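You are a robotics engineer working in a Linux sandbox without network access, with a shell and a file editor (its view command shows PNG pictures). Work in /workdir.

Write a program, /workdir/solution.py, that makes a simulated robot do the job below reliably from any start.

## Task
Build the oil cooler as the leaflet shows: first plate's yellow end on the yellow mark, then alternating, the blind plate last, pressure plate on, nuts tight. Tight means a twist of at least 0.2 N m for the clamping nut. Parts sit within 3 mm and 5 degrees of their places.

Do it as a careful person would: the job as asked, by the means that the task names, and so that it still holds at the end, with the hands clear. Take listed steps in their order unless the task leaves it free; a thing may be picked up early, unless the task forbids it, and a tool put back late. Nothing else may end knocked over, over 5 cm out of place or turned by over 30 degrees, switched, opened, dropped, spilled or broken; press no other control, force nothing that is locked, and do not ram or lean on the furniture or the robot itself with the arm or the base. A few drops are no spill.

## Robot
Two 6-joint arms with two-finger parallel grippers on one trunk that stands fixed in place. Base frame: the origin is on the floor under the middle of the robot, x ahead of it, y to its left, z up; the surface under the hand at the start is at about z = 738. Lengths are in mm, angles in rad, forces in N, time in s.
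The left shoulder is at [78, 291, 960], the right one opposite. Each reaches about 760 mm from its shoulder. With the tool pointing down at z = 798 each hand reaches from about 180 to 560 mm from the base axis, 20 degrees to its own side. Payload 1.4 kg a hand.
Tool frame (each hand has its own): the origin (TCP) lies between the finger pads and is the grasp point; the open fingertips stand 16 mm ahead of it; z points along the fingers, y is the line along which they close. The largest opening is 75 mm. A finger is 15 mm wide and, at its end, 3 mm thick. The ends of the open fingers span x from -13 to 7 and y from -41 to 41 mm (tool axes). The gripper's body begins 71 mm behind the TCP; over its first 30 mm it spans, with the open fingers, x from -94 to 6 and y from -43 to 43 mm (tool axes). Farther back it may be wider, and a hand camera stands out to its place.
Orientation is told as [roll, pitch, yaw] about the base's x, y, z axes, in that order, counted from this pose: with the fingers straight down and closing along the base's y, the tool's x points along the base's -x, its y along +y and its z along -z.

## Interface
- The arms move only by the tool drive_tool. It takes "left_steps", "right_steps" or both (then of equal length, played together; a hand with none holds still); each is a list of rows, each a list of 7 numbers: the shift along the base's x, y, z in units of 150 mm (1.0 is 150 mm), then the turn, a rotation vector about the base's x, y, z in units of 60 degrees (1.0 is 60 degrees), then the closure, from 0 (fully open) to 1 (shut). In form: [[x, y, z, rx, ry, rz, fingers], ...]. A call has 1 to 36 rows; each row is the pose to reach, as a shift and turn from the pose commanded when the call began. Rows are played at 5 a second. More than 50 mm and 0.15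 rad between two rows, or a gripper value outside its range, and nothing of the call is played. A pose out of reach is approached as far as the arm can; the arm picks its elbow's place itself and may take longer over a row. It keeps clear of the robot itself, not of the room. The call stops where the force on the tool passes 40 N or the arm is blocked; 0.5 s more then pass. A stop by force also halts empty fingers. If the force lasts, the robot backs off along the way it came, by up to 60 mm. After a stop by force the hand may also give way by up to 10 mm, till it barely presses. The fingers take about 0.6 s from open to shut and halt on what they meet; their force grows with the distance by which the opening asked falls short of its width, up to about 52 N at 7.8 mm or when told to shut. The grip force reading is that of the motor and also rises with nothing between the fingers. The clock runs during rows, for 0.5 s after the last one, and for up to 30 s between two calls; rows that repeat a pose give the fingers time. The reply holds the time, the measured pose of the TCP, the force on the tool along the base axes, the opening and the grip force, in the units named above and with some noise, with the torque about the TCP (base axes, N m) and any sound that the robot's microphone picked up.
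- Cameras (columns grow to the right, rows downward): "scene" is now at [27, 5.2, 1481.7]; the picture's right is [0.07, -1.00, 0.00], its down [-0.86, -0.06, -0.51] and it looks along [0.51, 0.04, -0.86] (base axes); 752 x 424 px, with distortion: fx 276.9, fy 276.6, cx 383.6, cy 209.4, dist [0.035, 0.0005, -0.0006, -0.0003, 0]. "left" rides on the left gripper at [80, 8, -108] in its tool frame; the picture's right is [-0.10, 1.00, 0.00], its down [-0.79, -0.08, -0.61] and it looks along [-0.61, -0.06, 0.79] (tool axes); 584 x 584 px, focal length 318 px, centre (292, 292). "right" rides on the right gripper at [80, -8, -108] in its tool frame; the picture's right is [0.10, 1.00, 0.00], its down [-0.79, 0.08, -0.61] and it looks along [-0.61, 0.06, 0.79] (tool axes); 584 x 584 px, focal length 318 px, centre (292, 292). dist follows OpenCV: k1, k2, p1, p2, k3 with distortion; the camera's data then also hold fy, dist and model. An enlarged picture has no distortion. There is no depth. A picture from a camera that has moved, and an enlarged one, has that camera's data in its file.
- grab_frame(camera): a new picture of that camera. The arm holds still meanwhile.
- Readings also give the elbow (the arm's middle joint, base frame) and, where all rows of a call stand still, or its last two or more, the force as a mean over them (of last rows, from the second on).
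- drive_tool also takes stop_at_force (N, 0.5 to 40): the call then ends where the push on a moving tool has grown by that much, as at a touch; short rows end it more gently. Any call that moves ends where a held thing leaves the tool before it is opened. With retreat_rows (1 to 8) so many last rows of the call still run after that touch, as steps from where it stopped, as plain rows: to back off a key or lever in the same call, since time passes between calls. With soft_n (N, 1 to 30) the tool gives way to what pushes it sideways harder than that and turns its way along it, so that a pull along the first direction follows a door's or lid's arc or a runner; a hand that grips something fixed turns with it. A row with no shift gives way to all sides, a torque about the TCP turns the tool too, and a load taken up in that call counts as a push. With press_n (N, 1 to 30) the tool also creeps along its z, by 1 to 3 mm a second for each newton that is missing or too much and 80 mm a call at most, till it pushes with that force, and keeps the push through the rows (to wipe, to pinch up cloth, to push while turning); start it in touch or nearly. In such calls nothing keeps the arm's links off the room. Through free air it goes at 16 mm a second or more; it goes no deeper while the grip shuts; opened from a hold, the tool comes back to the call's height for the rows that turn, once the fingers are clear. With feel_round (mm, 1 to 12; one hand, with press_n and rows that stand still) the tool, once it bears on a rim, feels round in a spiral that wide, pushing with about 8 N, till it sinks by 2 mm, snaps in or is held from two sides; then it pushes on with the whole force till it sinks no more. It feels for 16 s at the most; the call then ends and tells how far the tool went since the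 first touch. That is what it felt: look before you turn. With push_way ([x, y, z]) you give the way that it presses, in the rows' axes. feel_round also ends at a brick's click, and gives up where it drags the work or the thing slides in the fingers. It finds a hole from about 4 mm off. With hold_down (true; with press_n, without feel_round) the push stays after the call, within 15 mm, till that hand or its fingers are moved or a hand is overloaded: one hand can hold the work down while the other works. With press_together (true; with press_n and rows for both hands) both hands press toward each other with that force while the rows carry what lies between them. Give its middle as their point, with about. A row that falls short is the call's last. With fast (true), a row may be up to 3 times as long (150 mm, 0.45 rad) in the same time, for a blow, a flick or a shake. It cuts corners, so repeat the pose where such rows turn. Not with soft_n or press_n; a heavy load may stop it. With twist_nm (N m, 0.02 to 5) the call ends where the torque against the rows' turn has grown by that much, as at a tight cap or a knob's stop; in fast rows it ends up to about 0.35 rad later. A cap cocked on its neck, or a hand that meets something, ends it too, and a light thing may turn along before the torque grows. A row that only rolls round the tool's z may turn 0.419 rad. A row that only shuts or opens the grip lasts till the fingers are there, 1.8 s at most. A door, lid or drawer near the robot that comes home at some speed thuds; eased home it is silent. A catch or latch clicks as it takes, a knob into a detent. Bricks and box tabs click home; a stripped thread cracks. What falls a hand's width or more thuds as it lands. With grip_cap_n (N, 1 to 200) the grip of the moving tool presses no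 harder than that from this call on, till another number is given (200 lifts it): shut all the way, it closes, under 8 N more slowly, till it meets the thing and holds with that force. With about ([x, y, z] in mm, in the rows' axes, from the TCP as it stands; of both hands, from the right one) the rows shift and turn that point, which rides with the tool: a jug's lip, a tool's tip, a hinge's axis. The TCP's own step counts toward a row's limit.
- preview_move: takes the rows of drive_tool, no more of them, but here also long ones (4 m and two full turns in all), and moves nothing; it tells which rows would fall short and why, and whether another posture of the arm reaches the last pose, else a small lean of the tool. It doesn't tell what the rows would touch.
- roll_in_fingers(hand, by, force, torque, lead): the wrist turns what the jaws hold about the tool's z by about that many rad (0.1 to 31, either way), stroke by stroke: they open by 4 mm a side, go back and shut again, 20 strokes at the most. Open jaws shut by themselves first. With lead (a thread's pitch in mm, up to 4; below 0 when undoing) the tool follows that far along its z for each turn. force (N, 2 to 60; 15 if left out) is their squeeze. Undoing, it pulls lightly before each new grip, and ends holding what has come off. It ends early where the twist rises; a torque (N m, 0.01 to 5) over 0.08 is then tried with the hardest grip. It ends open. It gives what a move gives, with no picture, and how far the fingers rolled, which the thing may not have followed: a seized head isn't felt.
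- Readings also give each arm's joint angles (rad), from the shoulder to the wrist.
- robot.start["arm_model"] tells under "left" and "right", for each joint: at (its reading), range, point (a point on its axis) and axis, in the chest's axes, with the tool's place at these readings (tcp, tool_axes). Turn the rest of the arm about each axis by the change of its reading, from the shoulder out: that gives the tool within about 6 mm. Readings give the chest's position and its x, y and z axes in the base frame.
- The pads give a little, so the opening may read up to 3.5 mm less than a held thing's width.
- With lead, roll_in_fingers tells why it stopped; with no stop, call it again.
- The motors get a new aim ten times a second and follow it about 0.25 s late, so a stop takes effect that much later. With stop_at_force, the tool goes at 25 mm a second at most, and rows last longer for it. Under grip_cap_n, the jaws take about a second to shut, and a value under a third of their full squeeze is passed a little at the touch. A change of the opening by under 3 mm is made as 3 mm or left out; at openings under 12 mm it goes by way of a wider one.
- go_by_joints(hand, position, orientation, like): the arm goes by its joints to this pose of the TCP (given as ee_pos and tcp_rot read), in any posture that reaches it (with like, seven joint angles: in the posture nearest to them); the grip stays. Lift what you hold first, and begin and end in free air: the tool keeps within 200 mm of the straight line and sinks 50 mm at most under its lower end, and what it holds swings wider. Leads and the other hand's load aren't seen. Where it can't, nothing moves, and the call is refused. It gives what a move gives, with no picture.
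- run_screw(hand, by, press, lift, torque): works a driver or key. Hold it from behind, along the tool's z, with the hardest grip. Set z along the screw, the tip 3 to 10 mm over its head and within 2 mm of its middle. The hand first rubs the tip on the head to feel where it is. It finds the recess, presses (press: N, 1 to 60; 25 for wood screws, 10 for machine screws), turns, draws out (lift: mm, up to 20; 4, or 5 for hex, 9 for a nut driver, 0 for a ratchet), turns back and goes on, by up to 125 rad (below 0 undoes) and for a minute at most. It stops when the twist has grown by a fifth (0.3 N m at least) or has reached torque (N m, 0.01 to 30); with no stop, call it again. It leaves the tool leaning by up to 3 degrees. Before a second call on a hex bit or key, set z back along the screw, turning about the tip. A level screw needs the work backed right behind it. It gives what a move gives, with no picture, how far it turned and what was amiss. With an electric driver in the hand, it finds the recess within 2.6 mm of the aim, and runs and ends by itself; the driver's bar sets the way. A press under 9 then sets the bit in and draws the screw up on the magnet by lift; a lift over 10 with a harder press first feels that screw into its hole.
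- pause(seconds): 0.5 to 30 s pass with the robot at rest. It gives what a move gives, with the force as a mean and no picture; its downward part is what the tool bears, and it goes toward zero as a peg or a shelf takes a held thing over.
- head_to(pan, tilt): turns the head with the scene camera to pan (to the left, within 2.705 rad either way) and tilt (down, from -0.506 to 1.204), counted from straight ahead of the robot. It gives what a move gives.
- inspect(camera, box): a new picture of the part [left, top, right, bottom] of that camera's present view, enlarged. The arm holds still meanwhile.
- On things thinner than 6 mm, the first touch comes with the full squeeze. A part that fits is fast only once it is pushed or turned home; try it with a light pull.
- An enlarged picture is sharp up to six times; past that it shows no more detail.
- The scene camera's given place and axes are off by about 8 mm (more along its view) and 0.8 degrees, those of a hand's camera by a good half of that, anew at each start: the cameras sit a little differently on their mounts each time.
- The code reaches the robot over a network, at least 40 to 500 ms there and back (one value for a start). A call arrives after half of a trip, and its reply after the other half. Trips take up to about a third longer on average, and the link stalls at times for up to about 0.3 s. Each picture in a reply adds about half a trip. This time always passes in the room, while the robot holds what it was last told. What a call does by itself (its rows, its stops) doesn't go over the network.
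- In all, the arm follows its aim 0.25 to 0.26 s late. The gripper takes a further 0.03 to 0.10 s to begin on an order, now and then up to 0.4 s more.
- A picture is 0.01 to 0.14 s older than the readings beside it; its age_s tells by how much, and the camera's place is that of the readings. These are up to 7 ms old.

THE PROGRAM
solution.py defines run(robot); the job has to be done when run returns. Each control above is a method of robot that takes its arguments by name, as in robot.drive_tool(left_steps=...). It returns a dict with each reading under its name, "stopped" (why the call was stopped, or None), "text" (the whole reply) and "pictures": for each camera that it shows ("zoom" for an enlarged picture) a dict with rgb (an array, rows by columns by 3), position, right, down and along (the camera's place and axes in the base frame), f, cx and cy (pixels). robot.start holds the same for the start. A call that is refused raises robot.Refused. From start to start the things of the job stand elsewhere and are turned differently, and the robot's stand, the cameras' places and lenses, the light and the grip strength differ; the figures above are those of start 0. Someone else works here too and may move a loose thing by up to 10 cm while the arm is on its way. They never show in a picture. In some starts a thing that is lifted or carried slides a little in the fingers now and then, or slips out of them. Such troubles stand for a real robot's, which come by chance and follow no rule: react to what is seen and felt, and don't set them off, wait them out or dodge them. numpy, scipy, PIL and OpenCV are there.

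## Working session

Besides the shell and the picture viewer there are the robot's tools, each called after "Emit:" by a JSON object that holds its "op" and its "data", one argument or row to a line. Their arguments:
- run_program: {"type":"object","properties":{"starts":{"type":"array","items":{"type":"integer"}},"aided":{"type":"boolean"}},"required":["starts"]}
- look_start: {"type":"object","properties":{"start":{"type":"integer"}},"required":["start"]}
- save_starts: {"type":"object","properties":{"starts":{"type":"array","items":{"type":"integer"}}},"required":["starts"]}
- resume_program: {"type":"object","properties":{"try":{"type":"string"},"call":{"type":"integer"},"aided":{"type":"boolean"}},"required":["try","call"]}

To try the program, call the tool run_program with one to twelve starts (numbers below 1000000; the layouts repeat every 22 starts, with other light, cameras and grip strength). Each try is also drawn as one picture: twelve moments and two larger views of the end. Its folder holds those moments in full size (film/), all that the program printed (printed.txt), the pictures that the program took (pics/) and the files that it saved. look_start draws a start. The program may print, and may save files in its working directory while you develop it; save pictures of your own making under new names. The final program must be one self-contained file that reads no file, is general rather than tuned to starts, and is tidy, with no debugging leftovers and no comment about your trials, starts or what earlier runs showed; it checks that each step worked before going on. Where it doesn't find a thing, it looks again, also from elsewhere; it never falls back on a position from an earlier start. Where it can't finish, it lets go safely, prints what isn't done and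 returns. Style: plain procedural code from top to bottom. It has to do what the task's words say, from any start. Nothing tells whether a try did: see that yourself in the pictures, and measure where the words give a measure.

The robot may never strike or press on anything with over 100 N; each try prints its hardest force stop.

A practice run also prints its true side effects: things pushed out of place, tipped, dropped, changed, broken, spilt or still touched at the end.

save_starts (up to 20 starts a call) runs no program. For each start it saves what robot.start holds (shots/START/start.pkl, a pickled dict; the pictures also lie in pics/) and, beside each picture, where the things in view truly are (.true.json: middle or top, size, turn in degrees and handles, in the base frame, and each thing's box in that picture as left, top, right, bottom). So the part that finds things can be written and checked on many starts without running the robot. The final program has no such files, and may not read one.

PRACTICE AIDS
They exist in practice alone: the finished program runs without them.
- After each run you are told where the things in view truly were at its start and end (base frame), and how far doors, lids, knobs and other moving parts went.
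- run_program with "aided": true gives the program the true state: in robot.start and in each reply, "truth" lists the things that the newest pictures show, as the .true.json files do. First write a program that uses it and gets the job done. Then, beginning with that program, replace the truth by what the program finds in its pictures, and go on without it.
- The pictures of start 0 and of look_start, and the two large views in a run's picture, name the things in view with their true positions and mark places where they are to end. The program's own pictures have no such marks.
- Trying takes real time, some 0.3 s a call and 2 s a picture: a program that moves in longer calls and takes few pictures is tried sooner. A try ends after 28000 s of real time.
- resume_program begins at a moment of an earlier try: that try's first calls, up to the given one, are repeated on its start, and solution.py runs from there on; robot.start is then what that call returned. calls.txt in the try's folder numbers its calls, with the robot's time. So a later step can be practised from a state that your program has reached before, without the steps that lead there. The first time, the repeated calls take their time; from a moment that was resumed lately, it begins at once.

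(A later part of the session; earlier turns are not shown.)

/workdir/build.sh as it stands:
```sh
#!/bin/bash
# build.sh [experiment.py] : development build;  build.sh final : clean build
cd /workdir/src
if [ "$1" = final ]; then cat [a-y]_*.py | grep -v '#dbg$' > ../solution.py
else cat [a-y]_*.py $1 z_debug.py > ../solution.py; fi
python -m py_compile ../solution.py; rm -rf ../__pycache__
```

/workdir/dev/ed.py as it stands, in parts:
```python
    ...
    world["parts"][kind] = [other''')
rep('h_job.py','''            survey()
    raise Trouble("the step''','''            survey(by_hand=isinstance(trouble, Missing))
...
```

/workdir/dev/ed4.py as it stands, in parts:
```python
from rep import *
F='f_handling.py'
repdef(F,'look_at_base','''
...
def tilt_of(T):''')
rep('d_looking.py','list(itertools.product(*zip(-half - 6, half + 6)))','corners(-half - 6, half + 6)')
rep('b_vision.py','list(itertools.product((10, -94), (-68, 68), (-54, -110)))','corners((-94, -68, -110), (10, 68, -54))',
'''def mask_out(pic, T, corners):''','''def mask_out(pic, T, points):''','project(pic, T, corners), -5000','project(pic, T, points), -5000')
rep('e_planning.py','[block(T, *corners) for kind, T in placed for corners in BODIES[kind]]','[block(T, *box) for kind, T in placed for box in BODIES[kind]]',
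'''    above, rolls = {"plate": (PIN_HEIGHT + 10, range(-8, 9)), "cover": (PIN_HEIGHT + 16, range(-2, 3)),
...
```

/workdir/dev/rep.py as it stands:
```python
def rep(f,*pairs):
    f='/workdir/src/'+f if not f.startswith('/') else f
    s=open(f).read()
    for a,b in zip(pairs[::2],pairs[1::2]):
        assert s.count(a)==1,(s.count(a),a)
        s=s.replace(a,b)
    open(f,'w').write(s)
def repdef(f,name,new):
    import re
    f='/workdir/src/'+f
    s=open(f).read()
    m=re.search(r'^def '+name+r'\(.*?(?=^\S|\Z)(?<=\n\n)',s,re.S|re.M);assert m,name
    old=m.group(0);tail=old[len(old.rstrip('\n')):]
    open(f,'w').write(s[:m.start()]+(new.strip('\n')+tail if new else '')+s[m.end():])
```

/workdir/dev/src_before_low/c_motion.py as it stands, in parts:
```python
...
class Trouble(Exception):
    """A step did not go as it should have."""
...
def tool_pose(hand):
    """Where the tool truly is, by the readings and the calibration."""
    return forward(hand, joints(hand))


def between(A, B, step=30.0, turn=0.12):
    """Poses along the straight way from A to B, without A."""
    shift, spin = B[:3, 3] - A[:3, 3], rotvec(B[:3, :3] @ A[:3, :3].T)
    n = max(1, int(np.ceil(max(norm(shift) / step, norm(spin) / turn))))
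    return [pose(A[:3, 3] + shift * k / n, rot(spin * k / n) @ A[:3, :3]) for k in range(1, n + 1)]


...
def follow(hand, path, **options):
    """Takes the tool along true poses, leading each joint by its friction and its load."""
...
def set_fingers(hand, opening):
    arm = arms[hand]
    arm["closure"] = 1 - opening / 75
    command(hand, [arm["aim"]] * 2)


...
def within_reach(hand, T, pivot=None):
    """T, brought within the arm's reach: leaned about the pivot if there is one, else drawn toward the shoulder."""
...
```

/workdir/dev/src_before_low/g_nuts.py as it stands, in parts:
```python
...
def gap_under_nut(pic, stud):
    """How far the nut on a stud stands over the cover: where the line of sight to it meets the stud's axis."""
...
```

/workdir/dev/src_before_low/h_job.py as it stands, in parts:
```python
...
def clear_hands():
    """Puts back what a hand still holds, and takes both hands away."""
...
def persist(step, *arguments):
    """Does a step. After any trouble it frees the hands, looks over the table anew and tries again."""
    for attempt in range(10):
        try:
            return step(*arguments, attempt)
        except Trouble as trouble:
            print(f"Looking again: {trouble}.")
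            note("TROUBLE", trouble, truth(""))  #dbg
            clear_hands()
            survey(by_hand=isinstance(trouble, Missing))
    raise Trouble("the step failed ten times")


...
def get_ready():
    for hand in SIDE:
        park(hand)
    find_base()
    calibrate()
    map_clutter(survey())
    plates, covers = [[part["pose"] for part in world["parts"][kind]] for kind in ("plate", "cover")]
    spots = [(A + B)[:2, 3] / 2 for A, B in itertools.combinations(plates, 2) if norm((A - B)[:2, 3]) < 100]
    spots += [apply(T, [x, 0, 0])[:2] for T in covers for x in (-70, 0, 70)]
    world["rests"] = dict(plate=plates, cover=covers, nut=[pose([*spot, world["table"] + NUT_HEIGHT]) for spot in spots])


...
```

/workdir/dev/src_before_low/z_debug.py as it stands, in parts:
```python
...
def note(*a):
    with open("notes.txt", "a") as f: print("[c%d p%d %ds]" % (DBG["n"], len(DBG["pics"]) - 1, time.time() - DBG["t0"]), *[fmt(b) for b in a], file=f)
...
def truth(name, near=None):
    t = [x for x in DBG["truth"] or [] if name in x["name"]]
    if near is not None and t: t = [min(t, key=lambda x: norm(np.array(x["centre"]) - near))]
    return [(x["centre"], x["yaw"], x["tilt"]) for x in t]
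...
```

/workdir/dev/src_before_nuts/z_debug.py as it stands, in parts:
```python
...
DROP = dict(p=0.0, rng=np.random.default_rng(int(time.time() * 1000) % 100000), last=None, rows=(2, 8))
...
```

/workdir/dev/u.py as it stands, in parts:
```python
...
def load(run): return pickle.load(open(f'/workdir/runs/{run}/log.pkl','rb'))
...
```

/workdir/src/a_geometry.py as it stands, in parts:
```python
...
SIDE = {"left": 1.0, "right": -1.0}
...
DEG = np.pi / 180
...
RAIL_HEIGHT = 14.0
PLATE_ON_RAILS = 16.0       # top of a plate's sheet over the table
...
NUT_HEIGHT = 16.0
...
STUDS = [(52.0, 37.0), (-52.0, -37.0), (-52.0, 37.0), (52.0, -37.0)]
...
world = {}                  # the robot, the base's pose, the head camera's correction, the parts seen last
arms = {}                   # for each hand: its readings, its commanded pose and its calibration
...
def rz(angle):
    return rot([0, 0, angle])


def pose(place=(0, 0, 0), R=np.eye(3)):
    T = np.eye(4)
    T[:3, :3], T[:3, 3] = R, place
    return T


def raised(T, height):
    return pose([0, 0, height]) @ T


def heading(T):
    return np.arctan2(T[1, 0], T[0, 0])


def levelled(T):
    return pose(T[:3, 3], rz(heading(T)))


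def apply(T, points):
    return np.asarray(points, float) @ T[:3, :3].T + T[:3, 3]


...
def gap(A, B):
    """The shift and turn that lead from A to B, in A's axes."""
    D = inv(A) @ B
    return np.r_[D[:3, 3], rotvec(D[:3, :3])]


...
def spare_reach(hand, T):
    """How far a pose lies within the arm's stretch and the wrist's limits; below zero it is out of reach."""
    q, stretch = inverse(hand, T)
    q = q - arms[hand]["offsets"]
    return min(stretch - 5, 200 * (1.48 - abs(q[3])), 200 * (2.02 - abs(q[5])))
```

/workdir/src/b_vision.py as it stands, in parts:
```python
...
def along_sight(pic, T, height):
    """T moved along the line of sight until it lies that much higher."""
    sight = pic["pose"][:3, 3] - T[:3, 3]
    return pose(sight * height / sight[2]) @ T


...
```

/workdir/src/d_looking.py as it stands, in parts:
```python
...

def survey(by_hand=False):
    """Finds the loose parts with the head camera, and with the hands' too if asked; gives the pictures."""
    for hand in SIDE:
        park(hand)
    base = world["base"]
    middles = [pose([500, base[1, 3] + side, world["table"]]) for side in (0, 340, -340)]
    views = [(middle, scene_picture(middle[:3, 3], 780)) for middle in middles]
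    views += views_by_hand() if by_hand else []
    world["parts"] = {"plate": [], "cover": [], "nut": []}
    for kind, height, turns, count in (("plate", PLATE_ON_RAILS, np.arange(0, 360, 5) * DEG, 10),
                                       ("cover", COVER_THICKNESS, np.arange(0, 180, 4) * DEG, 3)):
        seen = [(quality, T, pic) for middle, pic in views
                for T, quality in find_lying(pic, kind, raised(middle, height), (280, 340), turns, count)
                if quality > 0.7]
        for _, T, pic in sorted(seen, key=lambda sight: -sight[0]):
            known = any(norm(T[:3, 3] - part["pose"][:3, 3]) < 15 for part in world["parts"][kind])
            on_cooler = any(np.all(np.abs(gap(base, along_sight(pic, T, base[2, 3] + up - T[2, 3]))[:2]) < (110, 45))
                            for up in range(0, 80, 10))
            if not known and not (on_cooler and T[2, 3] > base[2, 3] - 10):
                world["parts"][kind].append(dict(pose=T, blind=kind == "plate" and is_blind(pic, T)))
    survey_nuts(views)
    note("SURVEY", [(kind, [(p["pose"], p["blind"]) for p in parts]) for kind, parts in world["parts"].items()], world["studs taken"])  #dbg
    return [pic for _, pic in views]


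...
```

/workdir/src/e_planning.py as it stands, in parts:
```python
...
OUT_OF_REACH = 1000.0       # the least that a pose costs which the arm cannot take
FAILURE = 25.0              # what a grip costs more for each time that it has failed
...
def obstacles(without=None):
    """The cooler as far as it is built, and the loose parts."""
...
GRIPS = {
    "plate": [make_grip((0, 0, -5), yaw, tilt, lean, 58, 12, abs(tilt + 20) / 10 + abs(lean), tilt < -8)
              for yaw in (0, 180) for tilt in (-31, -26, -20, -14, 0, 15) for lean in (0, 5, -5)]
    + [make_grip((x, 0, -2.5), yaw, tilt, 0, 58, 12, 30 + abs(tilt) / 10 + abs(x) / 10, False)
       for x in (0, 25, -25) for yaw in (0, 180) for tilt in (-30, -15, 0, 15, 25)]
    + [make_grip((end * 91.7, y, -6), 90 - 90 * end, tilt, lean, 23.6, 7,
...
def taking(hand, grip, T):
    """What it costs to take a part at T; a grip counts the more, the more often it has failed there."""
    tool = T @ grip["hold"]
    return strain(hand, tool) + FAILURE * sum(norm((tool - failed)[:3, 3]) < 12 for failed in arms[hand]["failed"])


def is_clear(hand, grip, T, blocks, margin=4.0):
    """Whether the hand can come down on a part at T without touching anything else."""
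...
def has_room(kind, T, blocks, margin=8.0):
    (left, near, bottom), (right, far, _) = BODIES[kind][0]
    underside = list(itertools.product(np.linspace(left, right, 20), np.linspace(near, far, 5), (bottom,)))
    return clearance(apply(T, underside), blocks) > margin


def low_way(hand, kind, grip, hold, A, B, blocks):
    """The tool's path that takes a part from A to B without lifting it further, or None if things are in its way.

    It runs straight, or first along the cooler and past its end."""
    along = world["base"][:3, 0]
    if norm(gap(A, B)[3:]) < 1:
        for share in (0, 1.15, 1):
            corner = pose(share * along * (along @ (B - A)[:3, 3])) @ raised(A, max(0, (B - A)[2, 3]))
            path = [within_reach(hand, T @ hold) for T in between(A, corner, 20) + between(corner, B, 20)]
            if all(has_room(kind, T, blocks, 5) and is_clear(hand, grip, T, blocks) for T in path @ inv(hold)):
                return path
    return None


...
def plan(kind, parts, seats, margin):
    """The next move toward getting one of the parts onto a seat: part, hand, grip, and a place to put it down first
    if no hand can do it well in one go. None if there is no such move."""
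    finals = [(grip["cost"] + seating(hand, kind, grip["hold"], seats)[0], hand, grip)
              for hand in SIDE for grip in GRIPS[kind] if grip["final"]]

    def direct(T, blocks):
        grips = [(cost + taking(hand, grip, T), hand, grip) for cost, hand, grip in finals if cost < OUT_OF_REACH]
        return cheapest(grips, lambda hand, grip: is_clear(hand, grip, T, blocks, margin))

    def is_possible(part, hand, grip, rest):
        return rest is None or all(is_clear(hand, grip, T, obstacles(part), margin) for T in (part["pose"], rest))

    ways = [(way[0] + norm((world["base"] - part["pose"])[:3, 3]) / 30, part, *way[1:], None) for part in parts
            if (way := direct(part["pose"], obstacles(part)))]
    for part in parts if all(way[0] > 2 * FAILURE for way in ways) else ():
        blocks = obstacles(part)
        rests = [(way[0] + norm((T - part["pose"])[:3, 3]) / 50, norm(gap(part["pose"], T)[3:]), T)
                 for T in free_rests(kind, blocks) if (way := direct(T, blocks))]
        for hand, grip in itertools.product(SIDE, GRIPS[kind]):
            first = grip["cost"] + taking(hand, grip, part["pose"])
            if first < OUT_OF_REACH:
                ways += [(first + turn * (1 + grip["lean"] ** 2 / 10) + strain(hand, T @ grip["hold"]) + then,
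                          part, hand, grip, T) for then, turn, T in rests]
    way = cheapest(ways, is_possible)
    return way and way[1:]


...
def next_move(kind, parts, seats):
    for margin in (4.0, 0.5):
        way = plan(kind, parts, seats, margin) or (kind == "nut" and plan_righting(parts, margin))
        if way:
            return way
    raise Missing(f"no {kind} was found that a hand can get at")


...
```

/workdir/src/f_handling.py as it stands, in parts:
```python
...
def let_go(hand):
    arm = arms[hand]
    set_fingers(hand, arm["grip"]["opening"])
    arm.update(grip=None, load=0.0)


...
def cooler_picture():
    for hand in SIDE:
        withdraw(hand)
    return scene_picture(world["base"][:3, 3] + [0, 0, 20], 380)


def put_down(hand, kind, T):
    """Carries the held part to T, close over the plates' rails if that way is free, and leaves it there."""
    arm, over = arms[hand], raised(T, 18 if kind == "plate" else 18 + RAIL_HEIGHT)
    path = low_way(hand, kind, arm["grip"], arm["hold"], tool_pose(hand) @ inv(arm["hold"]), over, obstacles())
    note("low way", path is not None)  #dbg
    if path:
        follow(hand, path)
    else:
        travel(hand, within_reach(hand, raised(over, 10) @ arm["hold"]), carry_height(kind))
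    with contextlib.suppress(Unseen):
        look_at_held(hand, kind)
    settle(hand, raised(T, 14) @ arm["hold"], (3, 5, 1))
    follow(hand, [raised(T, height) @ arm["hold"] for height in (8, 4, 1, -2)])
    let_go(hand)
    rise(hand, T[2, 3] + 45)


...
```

```bash
cd /workdir/dev && cat > ed5.py <<'E'
from rep import *
rep('d_looking.py','''            on_cooler = any(np.all(np.abs(gap(base, along_sight(pic, T, base[2, 3] + up - T[2, 3]))[:2]) < (110, 45))
                            for up in range(0, 80, 10))
            if not known and not (on_cooler and T[2, 3] > base[2, 3] - 10):''','''            if not known and not is_on_cooler(pic, T):''',
'''def survey(by_hand''','''def is_on_cooler(pic, T):
    """Whether a plate or cover that was seen at T is one on the cooler; its distance may have been misjudged."""
    base, top = world["base"], world["top"][1][2, 3] if world["top"] else 0
    heights, half = (range(0, 80, 10), (110, 45)) if T[2, 3] > base[2, 3] - 10 else ([top], (20, 20))
    return any(np.all(np.abs(gap(base, along_sight(pic, T, base[2, 3] + up - T[2, 3]))[:2]) < half) for up in heights)


def survey(by_hand''',
'''    base = world["base"]
    middles = [pose([500, base[1, 3] + side, world["table"]]) for side in (0, 340, -340)]''','''    middles = [pose([500, world["base"][1, 3] + side, world["table"]]) for side in (0, 340, -340)]''')
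rep('h_job.py','''    world["rests"] = dict(plate=plates, cover=covers, nut=[pose([*spot, world["table"] + NUT_HEIGHT]) for spot in spots])''',
'''    world["rests"] = dict(plate=[raised(levelled(T), world["table"] + PLATE_ON_RAILS - T[2, 3]) for T in plates],
                          cover=covers, nut=[pose([*spot, world["table"] + NUT_HEIGHT]) for spot in spots])''',
'survey(by_hand=isinstance(trouble, Missing))','survey(by_hand=isinstance(trouble, Missing) or attempt > 1)')
E
python ed5.py; cat > t65.py <<'E'
from w import *
done=set()
for f in sorted(glob.glob('/workdir/runs/03*/state_1.pkl'))[::-1]:
    s=int(f.split('start')[1].split('/')[0])
    if s%22 in done or (len(sys.argv)>1 and s%2!=int(sys.argv[1])): continue
    done.add(s%22)
    W,A,_=pickle.load(open(f,'rb'));world.update(W);arms.update(A)
    if 'rests' not in W: continue
    world['rests']['plate']=[raised(levelled(T), world["table"] + PLATE_ON_RAILS - T[2, 3]) for T in W['rests']['plate']]
    steps=[('plate',k==8,[pose([0,0,4*k+2],rz(k*np.pi))]) for k in range(9)]+[('cover',False,[pose([0,0,44],rz(a)) for a in (0,np.pi)])]+[('nut',False,[pose([*u,60],rz(a*DEG)) for a in range(0,360,15)]) for u in sorted(STUDS,key=lambda u:u[1])]
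    out=[];t0=time.time()
    for kind,blind,seats in steps:
        for i in range(3):
            try: part,hand,grip,rest=next_move(kind,[p for p in world['parts'][kind] if p['blind']==blind],seats)
            except Trouble as e: out.append('FAIL');break
            if rest is not None:
                low=low_way(hand,kind,grip,grip['hold'],raised(part['pose'],20),raised(rest,18 if kind=='plate' else 32),obstacles(part))
                out.append('%s>(%d,%s%d,%d,%s)'%(hand[0],spare_reach(hand,part['pose']@grip['hold']),'em'[int(grip['width']>40)],grip['lean'],norm(gap(part['pose'],rest)[3:])/DEG,len(low) if low else 'HIGH'));part['pose']=rest;continue
            out.append('%s%s'%(hand[0].upper(),grip['lean'] or ''))
            world['parts'][kind]=[p for p in world['parts'][kind] if p is not part]
            if kind!='nut':world['top']=kind,seats[0]
            break
    print(s,world['base'][:2,3].round(),' '.join(out),round(time.time()-t0),flush=True)
E
(python t65.py 0 > o0.txt & python t65.py 1 > o1.txt; wait; cat o0.txt o1.txt)
```

```text
44 [508.  71.] L L L R5 L R5 R5 l>(16,e10,0,6) L l>(3,e4,2,19) L L L L R R 2
40 [541.  85.] L L L L L5 r>(21,m0,179,HIGH) L r>(6,m5,0,15) L l>(6,e16,0,HIGH) L l>(0,e20,8,HIGH) L L L L R R 3
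38 [ 498. -155.] R R R R R R5 l>(37,m0,0,6) R l>(18,e4,0,10) R r>(21,e6,3,21) R R R R L l>(18,e0,0,14) R 3
36 [524.  81.] L L L L L5 r>(23,m0,179,HIGH) L r>(13,e6,0,15) L l>(8,e10,0,10) L l>(18,e6,9,HIGH) L L L L R R 3
24 [528. 112.] L L L r>(42,m0,179,HIGH) L L r>(14,e0,179,HIGH) L l>(16,e10,0,6) L r>(6,e18,179,HIGH) L l>(7,e2,8,18) L L L L R R 3
6 [528.  30.] L L L R R R l>(13,e8,0,6) L r>(10,e12,0,10) R l>(2,e16,9,20) L L R L L R 2
12 [541.  59.] L L L r>(38,m0,179,HIGH) L R5 r>(21,m0,179,HIGH) L l>(17,e10,0,6) L r>(0,e12,179,HIGH) L l>(5,e16,4,21) L L L L R R 3
69 [507. 132.] L L L L5 L r>(22,m0,179,HIGH) L r>(25,m0,0,10) L r>(4,e10,179,HIGH) L l>(14,e2,1,19) L L L L R R 3
41 [540.  97.] L L L L L5 r>(52,m0,0,10) L r>(9,m5,0,10) L l>(5,e18,0,10) L l>(8,e18,3,22) L L L L L R 3
39 [499. 152.] L L L L L L5 r>(41,m0,0,6) L r>(15,e8,0,15) L l>(10,e6,10,21) L L L L L R 2
23 [535.  16.] L L R R L5 R5 r>(14,e8,0,6) R l>(4,e16,0,10) L r>(7,e12,2,19) R R R L L R 2
15 [481.  48.] L L L R R L5 L r>(23,m5,0,6) R l>(26,e2,8,18) L L L L R R 2
13 [492.  61.] L L L R L R5 R5 l>(11,e8,0,6) L l>(10,e8,0,19) L L L L R R 2
5 [528.  10.] L L L R R R l>(13,e10,0,6) L r>(6,e12,0,10) R l>(8,e16,2,18) L L R L L R 2
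11 [503. -20.] R R R R L L R5 l>(12,e8,0,10) L r>(19,e0,9,20) R R R L L R 2
```

```bash
cd /workdir/dev && cat > ed5.py <<'E'
from rep import *
rep('e_planning.py','''
    def direct(T, blocks):
        grips = [(cost + taking(hand, grip, T), hand, grip) for cost, hand, grip in finals if cost < OUT_OF_REACH]
''','''    others = [(grip["cost"] + FAILURE, hand, grip) for hand in SIDE for grip in GRIPS[kind] if not grip["lean"]]

    def best_grip(T, blocks, choice):
        grips = [(cost + taking(hand, grip, T), hand, grip) for cost, hand, grip in choice if cost < OUT_OF_REACH]
''','direct(part["pose"], obstacles(part))','best_grip(part["pose"], obstacles(part), finals)','direct(T, blocks))]','best_grip(T, blocks, finals + others))]')
E
python ed5.py; python - <<'E'
import re
s=open('/workdir/dev/t65.py').read()
s=s.replace("                out.append('%s>","""                if not low and norm(gap(part['pose'],rest)[3:])<1:
                    A,B,blocks,hold=raised(part['pose'],20),raised(rest,18),obstacles(part),grip['hold'];along=world['base'][:3,0]
                    for share in (0,1.15):
                        corner = pose(share * along * (along @ (B - A)[:3, 3])) @ raised(A, max(0, (B - A)[2, 3]))
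                        path = [within_reach(hand, T @ hold) for T in between(A, corner, 20) + between(corner, B, 20)]
                        print(s,A[:2,3],B[:2,3],share,''.join('.rcB'[(not has_room(kind,T,blocks,5))+2*(not is_clear(hand,grip,T,blocks))] for T in path@inv(hold)))
                out.append('%s>""")
open('/workdir/dev/t65.py','w').write(s)
E
(python t65.py 0 > o0.txt & python t65.py 1 > o1.txt; wait; cat o0.txt o1.txt)
```

```text
44 [508.  71.] L L L R5 L R5 R5 l>(16,e10,0,6) L l>(3,e4,2,19) L L L L R R 2
40 [670.52 315.99] [494.83 319.24] 0 .ccc.cc...
40 [670.52 315.99] [494.83 319.24] 1.15 .cccccc...
40 [656.87  95.38] [494.83 319.24] 0 ..rrrrrrrrrrr..
40 [656.87  95.38] [494.83 319.24] 1.15 .....rrrrr............
40 [541.  85.] L L L L L5 r>(21,m0,179,HIGH) L r>(6,m5,0,15) L l>(6,e16,0,HIGH) L l>(0,e20,8,HIGH) L L L L R R 3
38 [ 498. -155.] R R R R R R5 l>(37,m0,0,6) R l>(18,e4,0,10) R r>(21,e6,3,21) R R R R L l>(18,e0,0,14) R 5
36 [635.73  94.11] [460.43 318.06] 0 ..rrrrrrrrrrrr..
36 [635.73  94.11] [460.43 318.06] 1.15 .........r............
36 [524.  81.] L L L L L5 r>(23,m0,179,HIGH) L r>(13,e6,0,15) L l>(8,e10,0,10) L l>(18,e6,9,HIGH) L L L L R R 3
24 [528. 112.] L L L r>(42,m0,179,HIGH) L L r>(14,e0,179,HIGH) L l>(16,e10,0,6) L r>(6,e18,0,10) r>(53,m0,179,HIGH) L l>(7,e2,8,18) L L L L R R 4
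6 [528.  30.] L L L R R R l>(13,e8,0,6) L r>(10,e12,0,10) R l>(2,e16,9,20) L L R L L R 3
12 [541.  59.] L L L r>(38,m0,179,HIGH) L R5 r>(21,m0,179,HIGH) L l>(17,e10,0,6) L r>(9,e14,0,10) r>(26,m0,179,HIGH) L l>(5,e16,4,21) L L L L R R 4
69 [507. 132.] L L L L5 L r>(22,m0,179,HIGH) L r>(25,m0,0,10) L r>(13,e12,0,6) r>(24,m0,179,HIGH) L l>(14,e2,1,19) L L L L R R 4
41 [540.  97.] L L L L L5 r>(52,m0,0,10) L r>(9,m5,0,10) L l>(5,e18,0,10) L l>(8,e18,3,22) L L L L L R 3
39 [499. 152.] L L L L L L5 r>(41,m0,0,6) L r>(15,e8,0,15) L l>(10,e6,10,21) L L L L L R 3
23 [535.  16.] L L R R L5 R5 r>(14,e8,0,6) R l>(4,e16,0,10) L r>(7,e12,2,19) R R R L L R 2
15 [481.  48.] L L L R R L5 L r>(23,m5,0,6) R l>(26,e2,8,18) L L L L R R 2
13 [492.  61.] L L L R L R5 R5 l>(11,e8,0,6) L l>(10,e8,0,19) L L L L R R 2
5 [528.  10.] L L L R R R l>(13,e10,0,6) L r>(6,e12,0,10) R l>(8,e16,2,18) L L R L L R 3
11 [503. -20.] R R R R L L R5 l>(12,e8,0,10) L r>(19,e0,9,20) R R R L L R 2
```

```bash
cd /workdir/dev && cat > ed5.py <<'E'
from rep import *
a='corner = pose(share * along * (along @ (B - A)[:3, 3])) @ raised(A, max(0, (B - A)[2, 3]))'
b='corner = pose([*(A[:2, 3] + share * along * (along @ (B - A)[:2, 3])), max(A[2, 3], B[2, 3])], B[:3, :3])'
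rep('e_planning.py',a,b,'along = world["base"][:3, 0]','along = world["base"][:2, 0]')
rep('/workdir/dev/t65.py',a,b,"along=world['base'][:3,0]","along=world['base'][:2,0]")
E
python ed5.py; python t65.py 0 | grep -E "^(40|36)"; python - <<'E'
import cv2,numpy as np,glob
ims=[cv2.imread('/workdir/runs/033_start%d/clutter.png'%s) for s in (40,36,24,39,41)]
cv2.imwrite('/workdir/dev/a.png',np.hstack(ims))
E
```

```text
40 [670.52 315.99] [494.83 319.24] 0 .ccc.cc...
40 [670.52 315.99] [494.83 319.24] 1.15 .cccccc...
40 [541.  85.] L L L L L5 r>(21,m0,179,HIGH) L r>(6,m5,0,15) L l>(6,e16,0,HIGH) L l>(0,e20,8,22) L L L L R R 3
36 [635.73  94.11] [460.43 318.06] 0 .Brrrrrrrrrrrrr..
36 [635.73  94.11] [460.43 318.06] 1.15 .....rrrrr............
36 [524.  81.] L L L L L5 r>(23,m0,179,HIGH) L r>(13,e6,0,15) L l>(8,e10,0,10) L l>(18,e6,9,HIGH) L L L L R R 3
```

View /workdir/dev/a.png

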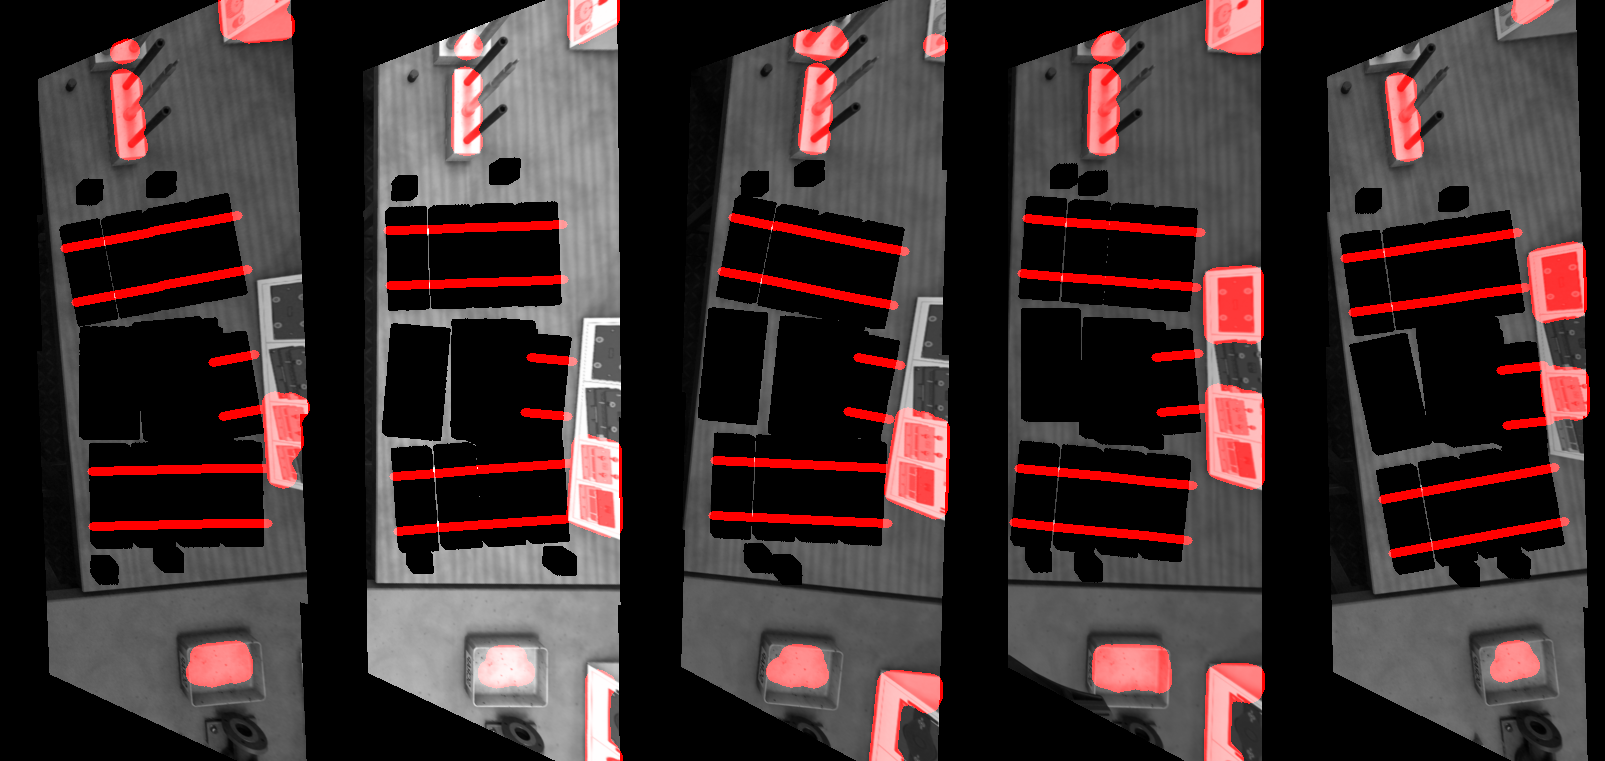

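```bash
cd /workdir/dev && cat > ed5.py <<'E'
from rep import *
repdef('e_planning.py','low_way','''
def low_way(hand, grip, hold, A, B, blocks):
    """The tool's path that takes a plate from A to B without lifting it further, or None if things are in its way.

    It runs straight, or square to the cooler around its end."""
    base, ways = world["base"], [[A, raised(A, max(0, (B - A)[2, 3])), B]]
    (xa, ya, za), (xb, yb, zb) = apply(inv(base), [A[:3, 3], B[:3, 3]])
    square = rz(np.pi * round(heading(inv(base) @ B) / np.pi))
    for x, back in itertools.product(xb + np.sign(xb) * np.array([15, 30, 45]), (0, 10)):
        bends = [((3 * xa + x) / 4, ya + back * np.sign(ya)), (x, ya), (x, yb)]
        ways.append([A] + [base @ pose([*bend, max(za, zb)], square) for bend in bends] + [B])
    for way in ways if norm(gap(A, B)[3:]) < 1 else ():
        path = [within_reach(hand, T @ hold) for ends in itertools.pairwise(way) for T in between(*ends, 22)]
        if all(has_room("plate", T, blocks, 6) and is_clear(hand, grip, T, blocks) for T in path @ inv(hold)):
            return path
    return None
''')
rep('f_handling.py','''    arm, over = arms[hand], raised(T, 18 if kind == "plate" else 18 + RAIL_HEIGHT)
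    path = low_way(hand, kind, arm["grip"], arm["hold"], tool_pose(hand) @ inv(arm["hold"]), over, obstacles())
    note("low way", path is not None)  #dbg''','''    arm = arms[hand]
    now = tool_pose(hand) @ inv(arm["hold"])
    path = kind == "plate" and low_way(hand, arm["grip"], arm["hold"], now, raised(T, 18), obstacles())
    note("low way", bool(path))  #dbg''','raised(over, 10) @','raised(T, 30) @',
'''"""Carries the held part to T, close over the plates' rails if that way is free, and leaves it there."""''','''"""Carries the held part to T and leaves it there. A plate, which an ear holds less surely, is carried low."""''')
s=open('t65.py').read()
i,j=s.index("                if not low and"),s.index("                out.append('%s>")
s=(s[:i]+s[j:]).replace("low_way(hand,kind,grip","kind=='plate' and low_way(hand,grip")
open('t65.py','w').write(s)
E
python ed5.py; (python t65.py 0 > o0.txt & python t65.py 1 > o1.txt; wait; cat o0.txt o1.txt) | sed -E 's/ [LR]5?//g'
```

```text
44 [508.  71.] l>(16,e10,0,8) l>(3,e4,2,17) 2
40 [541.  85.] r>(21,m0,179,HIGH) r>(6,m5,0,14) l>(6,e16,0,12) l>(0,e20,8,21) 3
38 [ 498. -155.] l>(37,m0,0,5) l>(18,e4,0,10) r>(21,e6,3,20) l>(18,e0,0,HIGH) 5
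36 [524.  81.] r>(23,m0,179,HIGH) r>(13,e6,0,13) l>(8,e10,0,10) l>(18,e6,9,HIGH) 3
24 [528. 112.] r>(42,m0,179,HIGH) r>(14,e0,179,HIGH) l>(16,e10,0,5) r>(6,e18,0,9) r>(53,m0,179,HIGH) l>(7,e2,8,16) 4
6 [528.  30.] l>(13,e8,0,6) r>(10,e12,0,9) l>(2,e16,9,18) 3
12 [541.  59.] r>(38,m0,179,HIGH) r>(21,m0,179,HIGH) l>(17,e10,0,5) r>(9,e14,0,10) r>(26,m0,179,HIGH) l>(5,e16,4,HIGH) 4
69 [507. 132.] r>(22,m0,179,HIGH) r>(25,m0,0,9) r>(13,e12,0,6) r>(24,m0,179,HIGH) l>(14,e2,1,18) 4
41 [540.  97.] r>(52,m0,0,10) r>(9,m5,0,10) l>(5,e18,0,9) l>(8,e18,3,20) 3
39 [499. 152.] r>(41,m0,0,6) r>(15,e8,0,14) l>(10,e6,10,20) 3
23 [535.  16.] r>(14,e8,0,5) l>(4,e16,0,10) r>(7,e12,2,HIGH) 3
15 [481.  48.] r>(23,m5,0,5) l>(26,e2,8,17) 2
13 [492.  61.] l>(11,e8,0,6) l>(10,e8,0,17) 2
5 [528.  10.] l>(13,e10,0,6) r>(6,e12,0,9) l>(8,e16,2,18) 3
11 [503. -20.] l>(12,e8,0,10) r>(19,e0,9,HIGH) 3
```

```bash
cd /workdir/dev && cat > ed5.py <<'E'
from rep import *
repdef('e_planning.py','low_way','''
def low_way(hand, grip, hold, A, B, blocks):
    """The tool's path that takes a plate from A to B without lifting it further, or None if things are in its way.

    It runs straight, or with a bend around the cooler's end."""
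    base, bends = world["base"], [raised(A, max(0, (B - A)[2, 3]))]
    (_, y, z), (x, _, _) = apply(inv(base), [bends[0][:3, 3], B[:3, 3]])
    bends += [pose(apply(base, [x + wider * np.sign(x), y + farther * np.sign(y), z]), rz(turn * DEG) @ A[:3, :3])
              for farther in (0, 10) for turn in (0, 8, -8) for wider in (30, 55, 10)]
    for bend in bends if norm(gap(A, B)[3:]) < 1 else ():
        path = [within_reach(hand, T @ hold) for T in between(A, bend, 22) + between(bend, B, 22)]
        if all(has_room("plate", T, blocks, 6) and is_clear(hand, grip, T, blocks) for T in path @ inv(hold)):
            return path
    return None
''')
E
python ed5.py; (python t65.py 0 > o0.txt & python t65.py 1 > o1.txt; wait; cat o0.txt o1.txt) | sed -E 's/ [LR]5?//g'
```

```text
44 [508.  71.] l>(16,e10,0,7) l>(3,e4,2,17) 2
40 [541.  85.] r>(21,m0,179,HIGH) r>(6,m5,0,14) l>(6,e16,0,11) l>(0,e20,8,20) 3
38 [ 498. -155.] l>(37,m0,0,5) l>(18,e4,0,10) r>(21,e6,3,19) l>(18,e0,0,HIGH) 5
36 [524.  81.] r>(23,m0,179,HIGH) r>(13,e6,0,13) l>(8,e10,0,10) l>(18,e6,9,21) 3
24 [528. 112.] r>(42,m0,179,HIGH) r>(14,e0,179,HIGH) l>(16,e10,0,5) r>(6,e18,0,9) r>(53,m0,179,HIGH) l>(7,e2,8,16) 4
6 [528.  30.] l>(13,e8,0,6) r>(10,e12,0,9) l>(2,e16,9,19) 3
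12 [541.  59.] r>(38,m0,179,HIGH) r>(21,m0,179,HIGH) l>(17,e10,0,5) r>(9,e14,0,10) r>(26,m0,179,HIGH) l>(5,e16,4,19) 4
69 [507. 132.] r>(22,m0,179,HIGH) r>(25,m0,0,9) r>(13,e12,0,6) r>(24,m0,179,HIGH) l>(14,e2,1,17) 4
41 [540.  97.] r>(52,m0,0,10) r>(9,m5,0,10) l>(5,e18,0,9) l>(8,e18,3,21) 3
39 [499. 152.] r>(41,m0,0,6) r>(15,e8,0,14) l>(10,e6,10,18) 3
23 [535.  16.] r>(14,e8,0,5) l>(4,e16,0,10) r>(7,e12,2,16) 3
15 [481.  48.] r>(23,m5,0,5) l>(26,e2,8,16) 2
13 [492.  61.] l>(11,e8,0,6) l>(10,e8,0,16) 2
5 [528.  10.] l>(13,e10,0,6) r>(6,e12,0,9) l>(8,e16,2,17) 3
11 [503. -20.] l>(12,e8,0,10) r>(19,e0,9,18) 2
```

```bash
cd /workdir && cat > dev/e15.py <<'E'

# practice only: lets parts fall during the lift, to exercise the recovery
_pick = pick
DROPS = dict(n=0, rng=None, studs=set())
def pick(hand, kind, part, grip):
    _pick(hand, kind, part, grip)
    rng = DROPS["rng"] = DROPS["rng"] or np.random.default_rng(int(abs(world["base"][0, 3]) * 1000))
    key = len(world["studs taken"]) if kind == "nut" else (kind, round(world["top"][1][2, 3]) if world["top"] else 0)
    if key in DROPS["studs"]: return
    DROPS["studs"].add(key)
    if rng.random() > dict(nut=1, plate=0.25, cover=0.6)[kind]: return
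    arm = arms[hand]; now = tool_pose(hand)
    follow(hand, between(now, within_reach(hand, raised(now, rng.uniform(30, 110)))))
    now = tool_pose(hand); arm["closure"] = max(0, 1 - (arm["opening"] + 5) / 75)
    follow(hand, [within_reach(hand, pose([*rng.normal(0, 8, 2), 25]) @ now)] * 2)
    set_fingers(hand, 0)
    raise Trouble("FORCED DROP " + kind)
def run_nut_down(stud): gap_under_nut(cooler_picture(), stud)
def tighten_nuts(attempt): pass
def persist(step, *arguments):
    for attempt in range(5):
        try:
            return step(*arguments, attempt)
        except Trouble as trouble:
            note("TROUBLE", trouble)
            clear_hands()
            survey(by_hand=isinstance(trouble, Missing) or attempt > 1)
            note("TRUE", truth("clamping nut"), [t for t in truth("plate") if t[2] > 1])
    raise Trouble("the step failed")
E
./build.sh ../dev/e15.py
```

```text
(no output)
```

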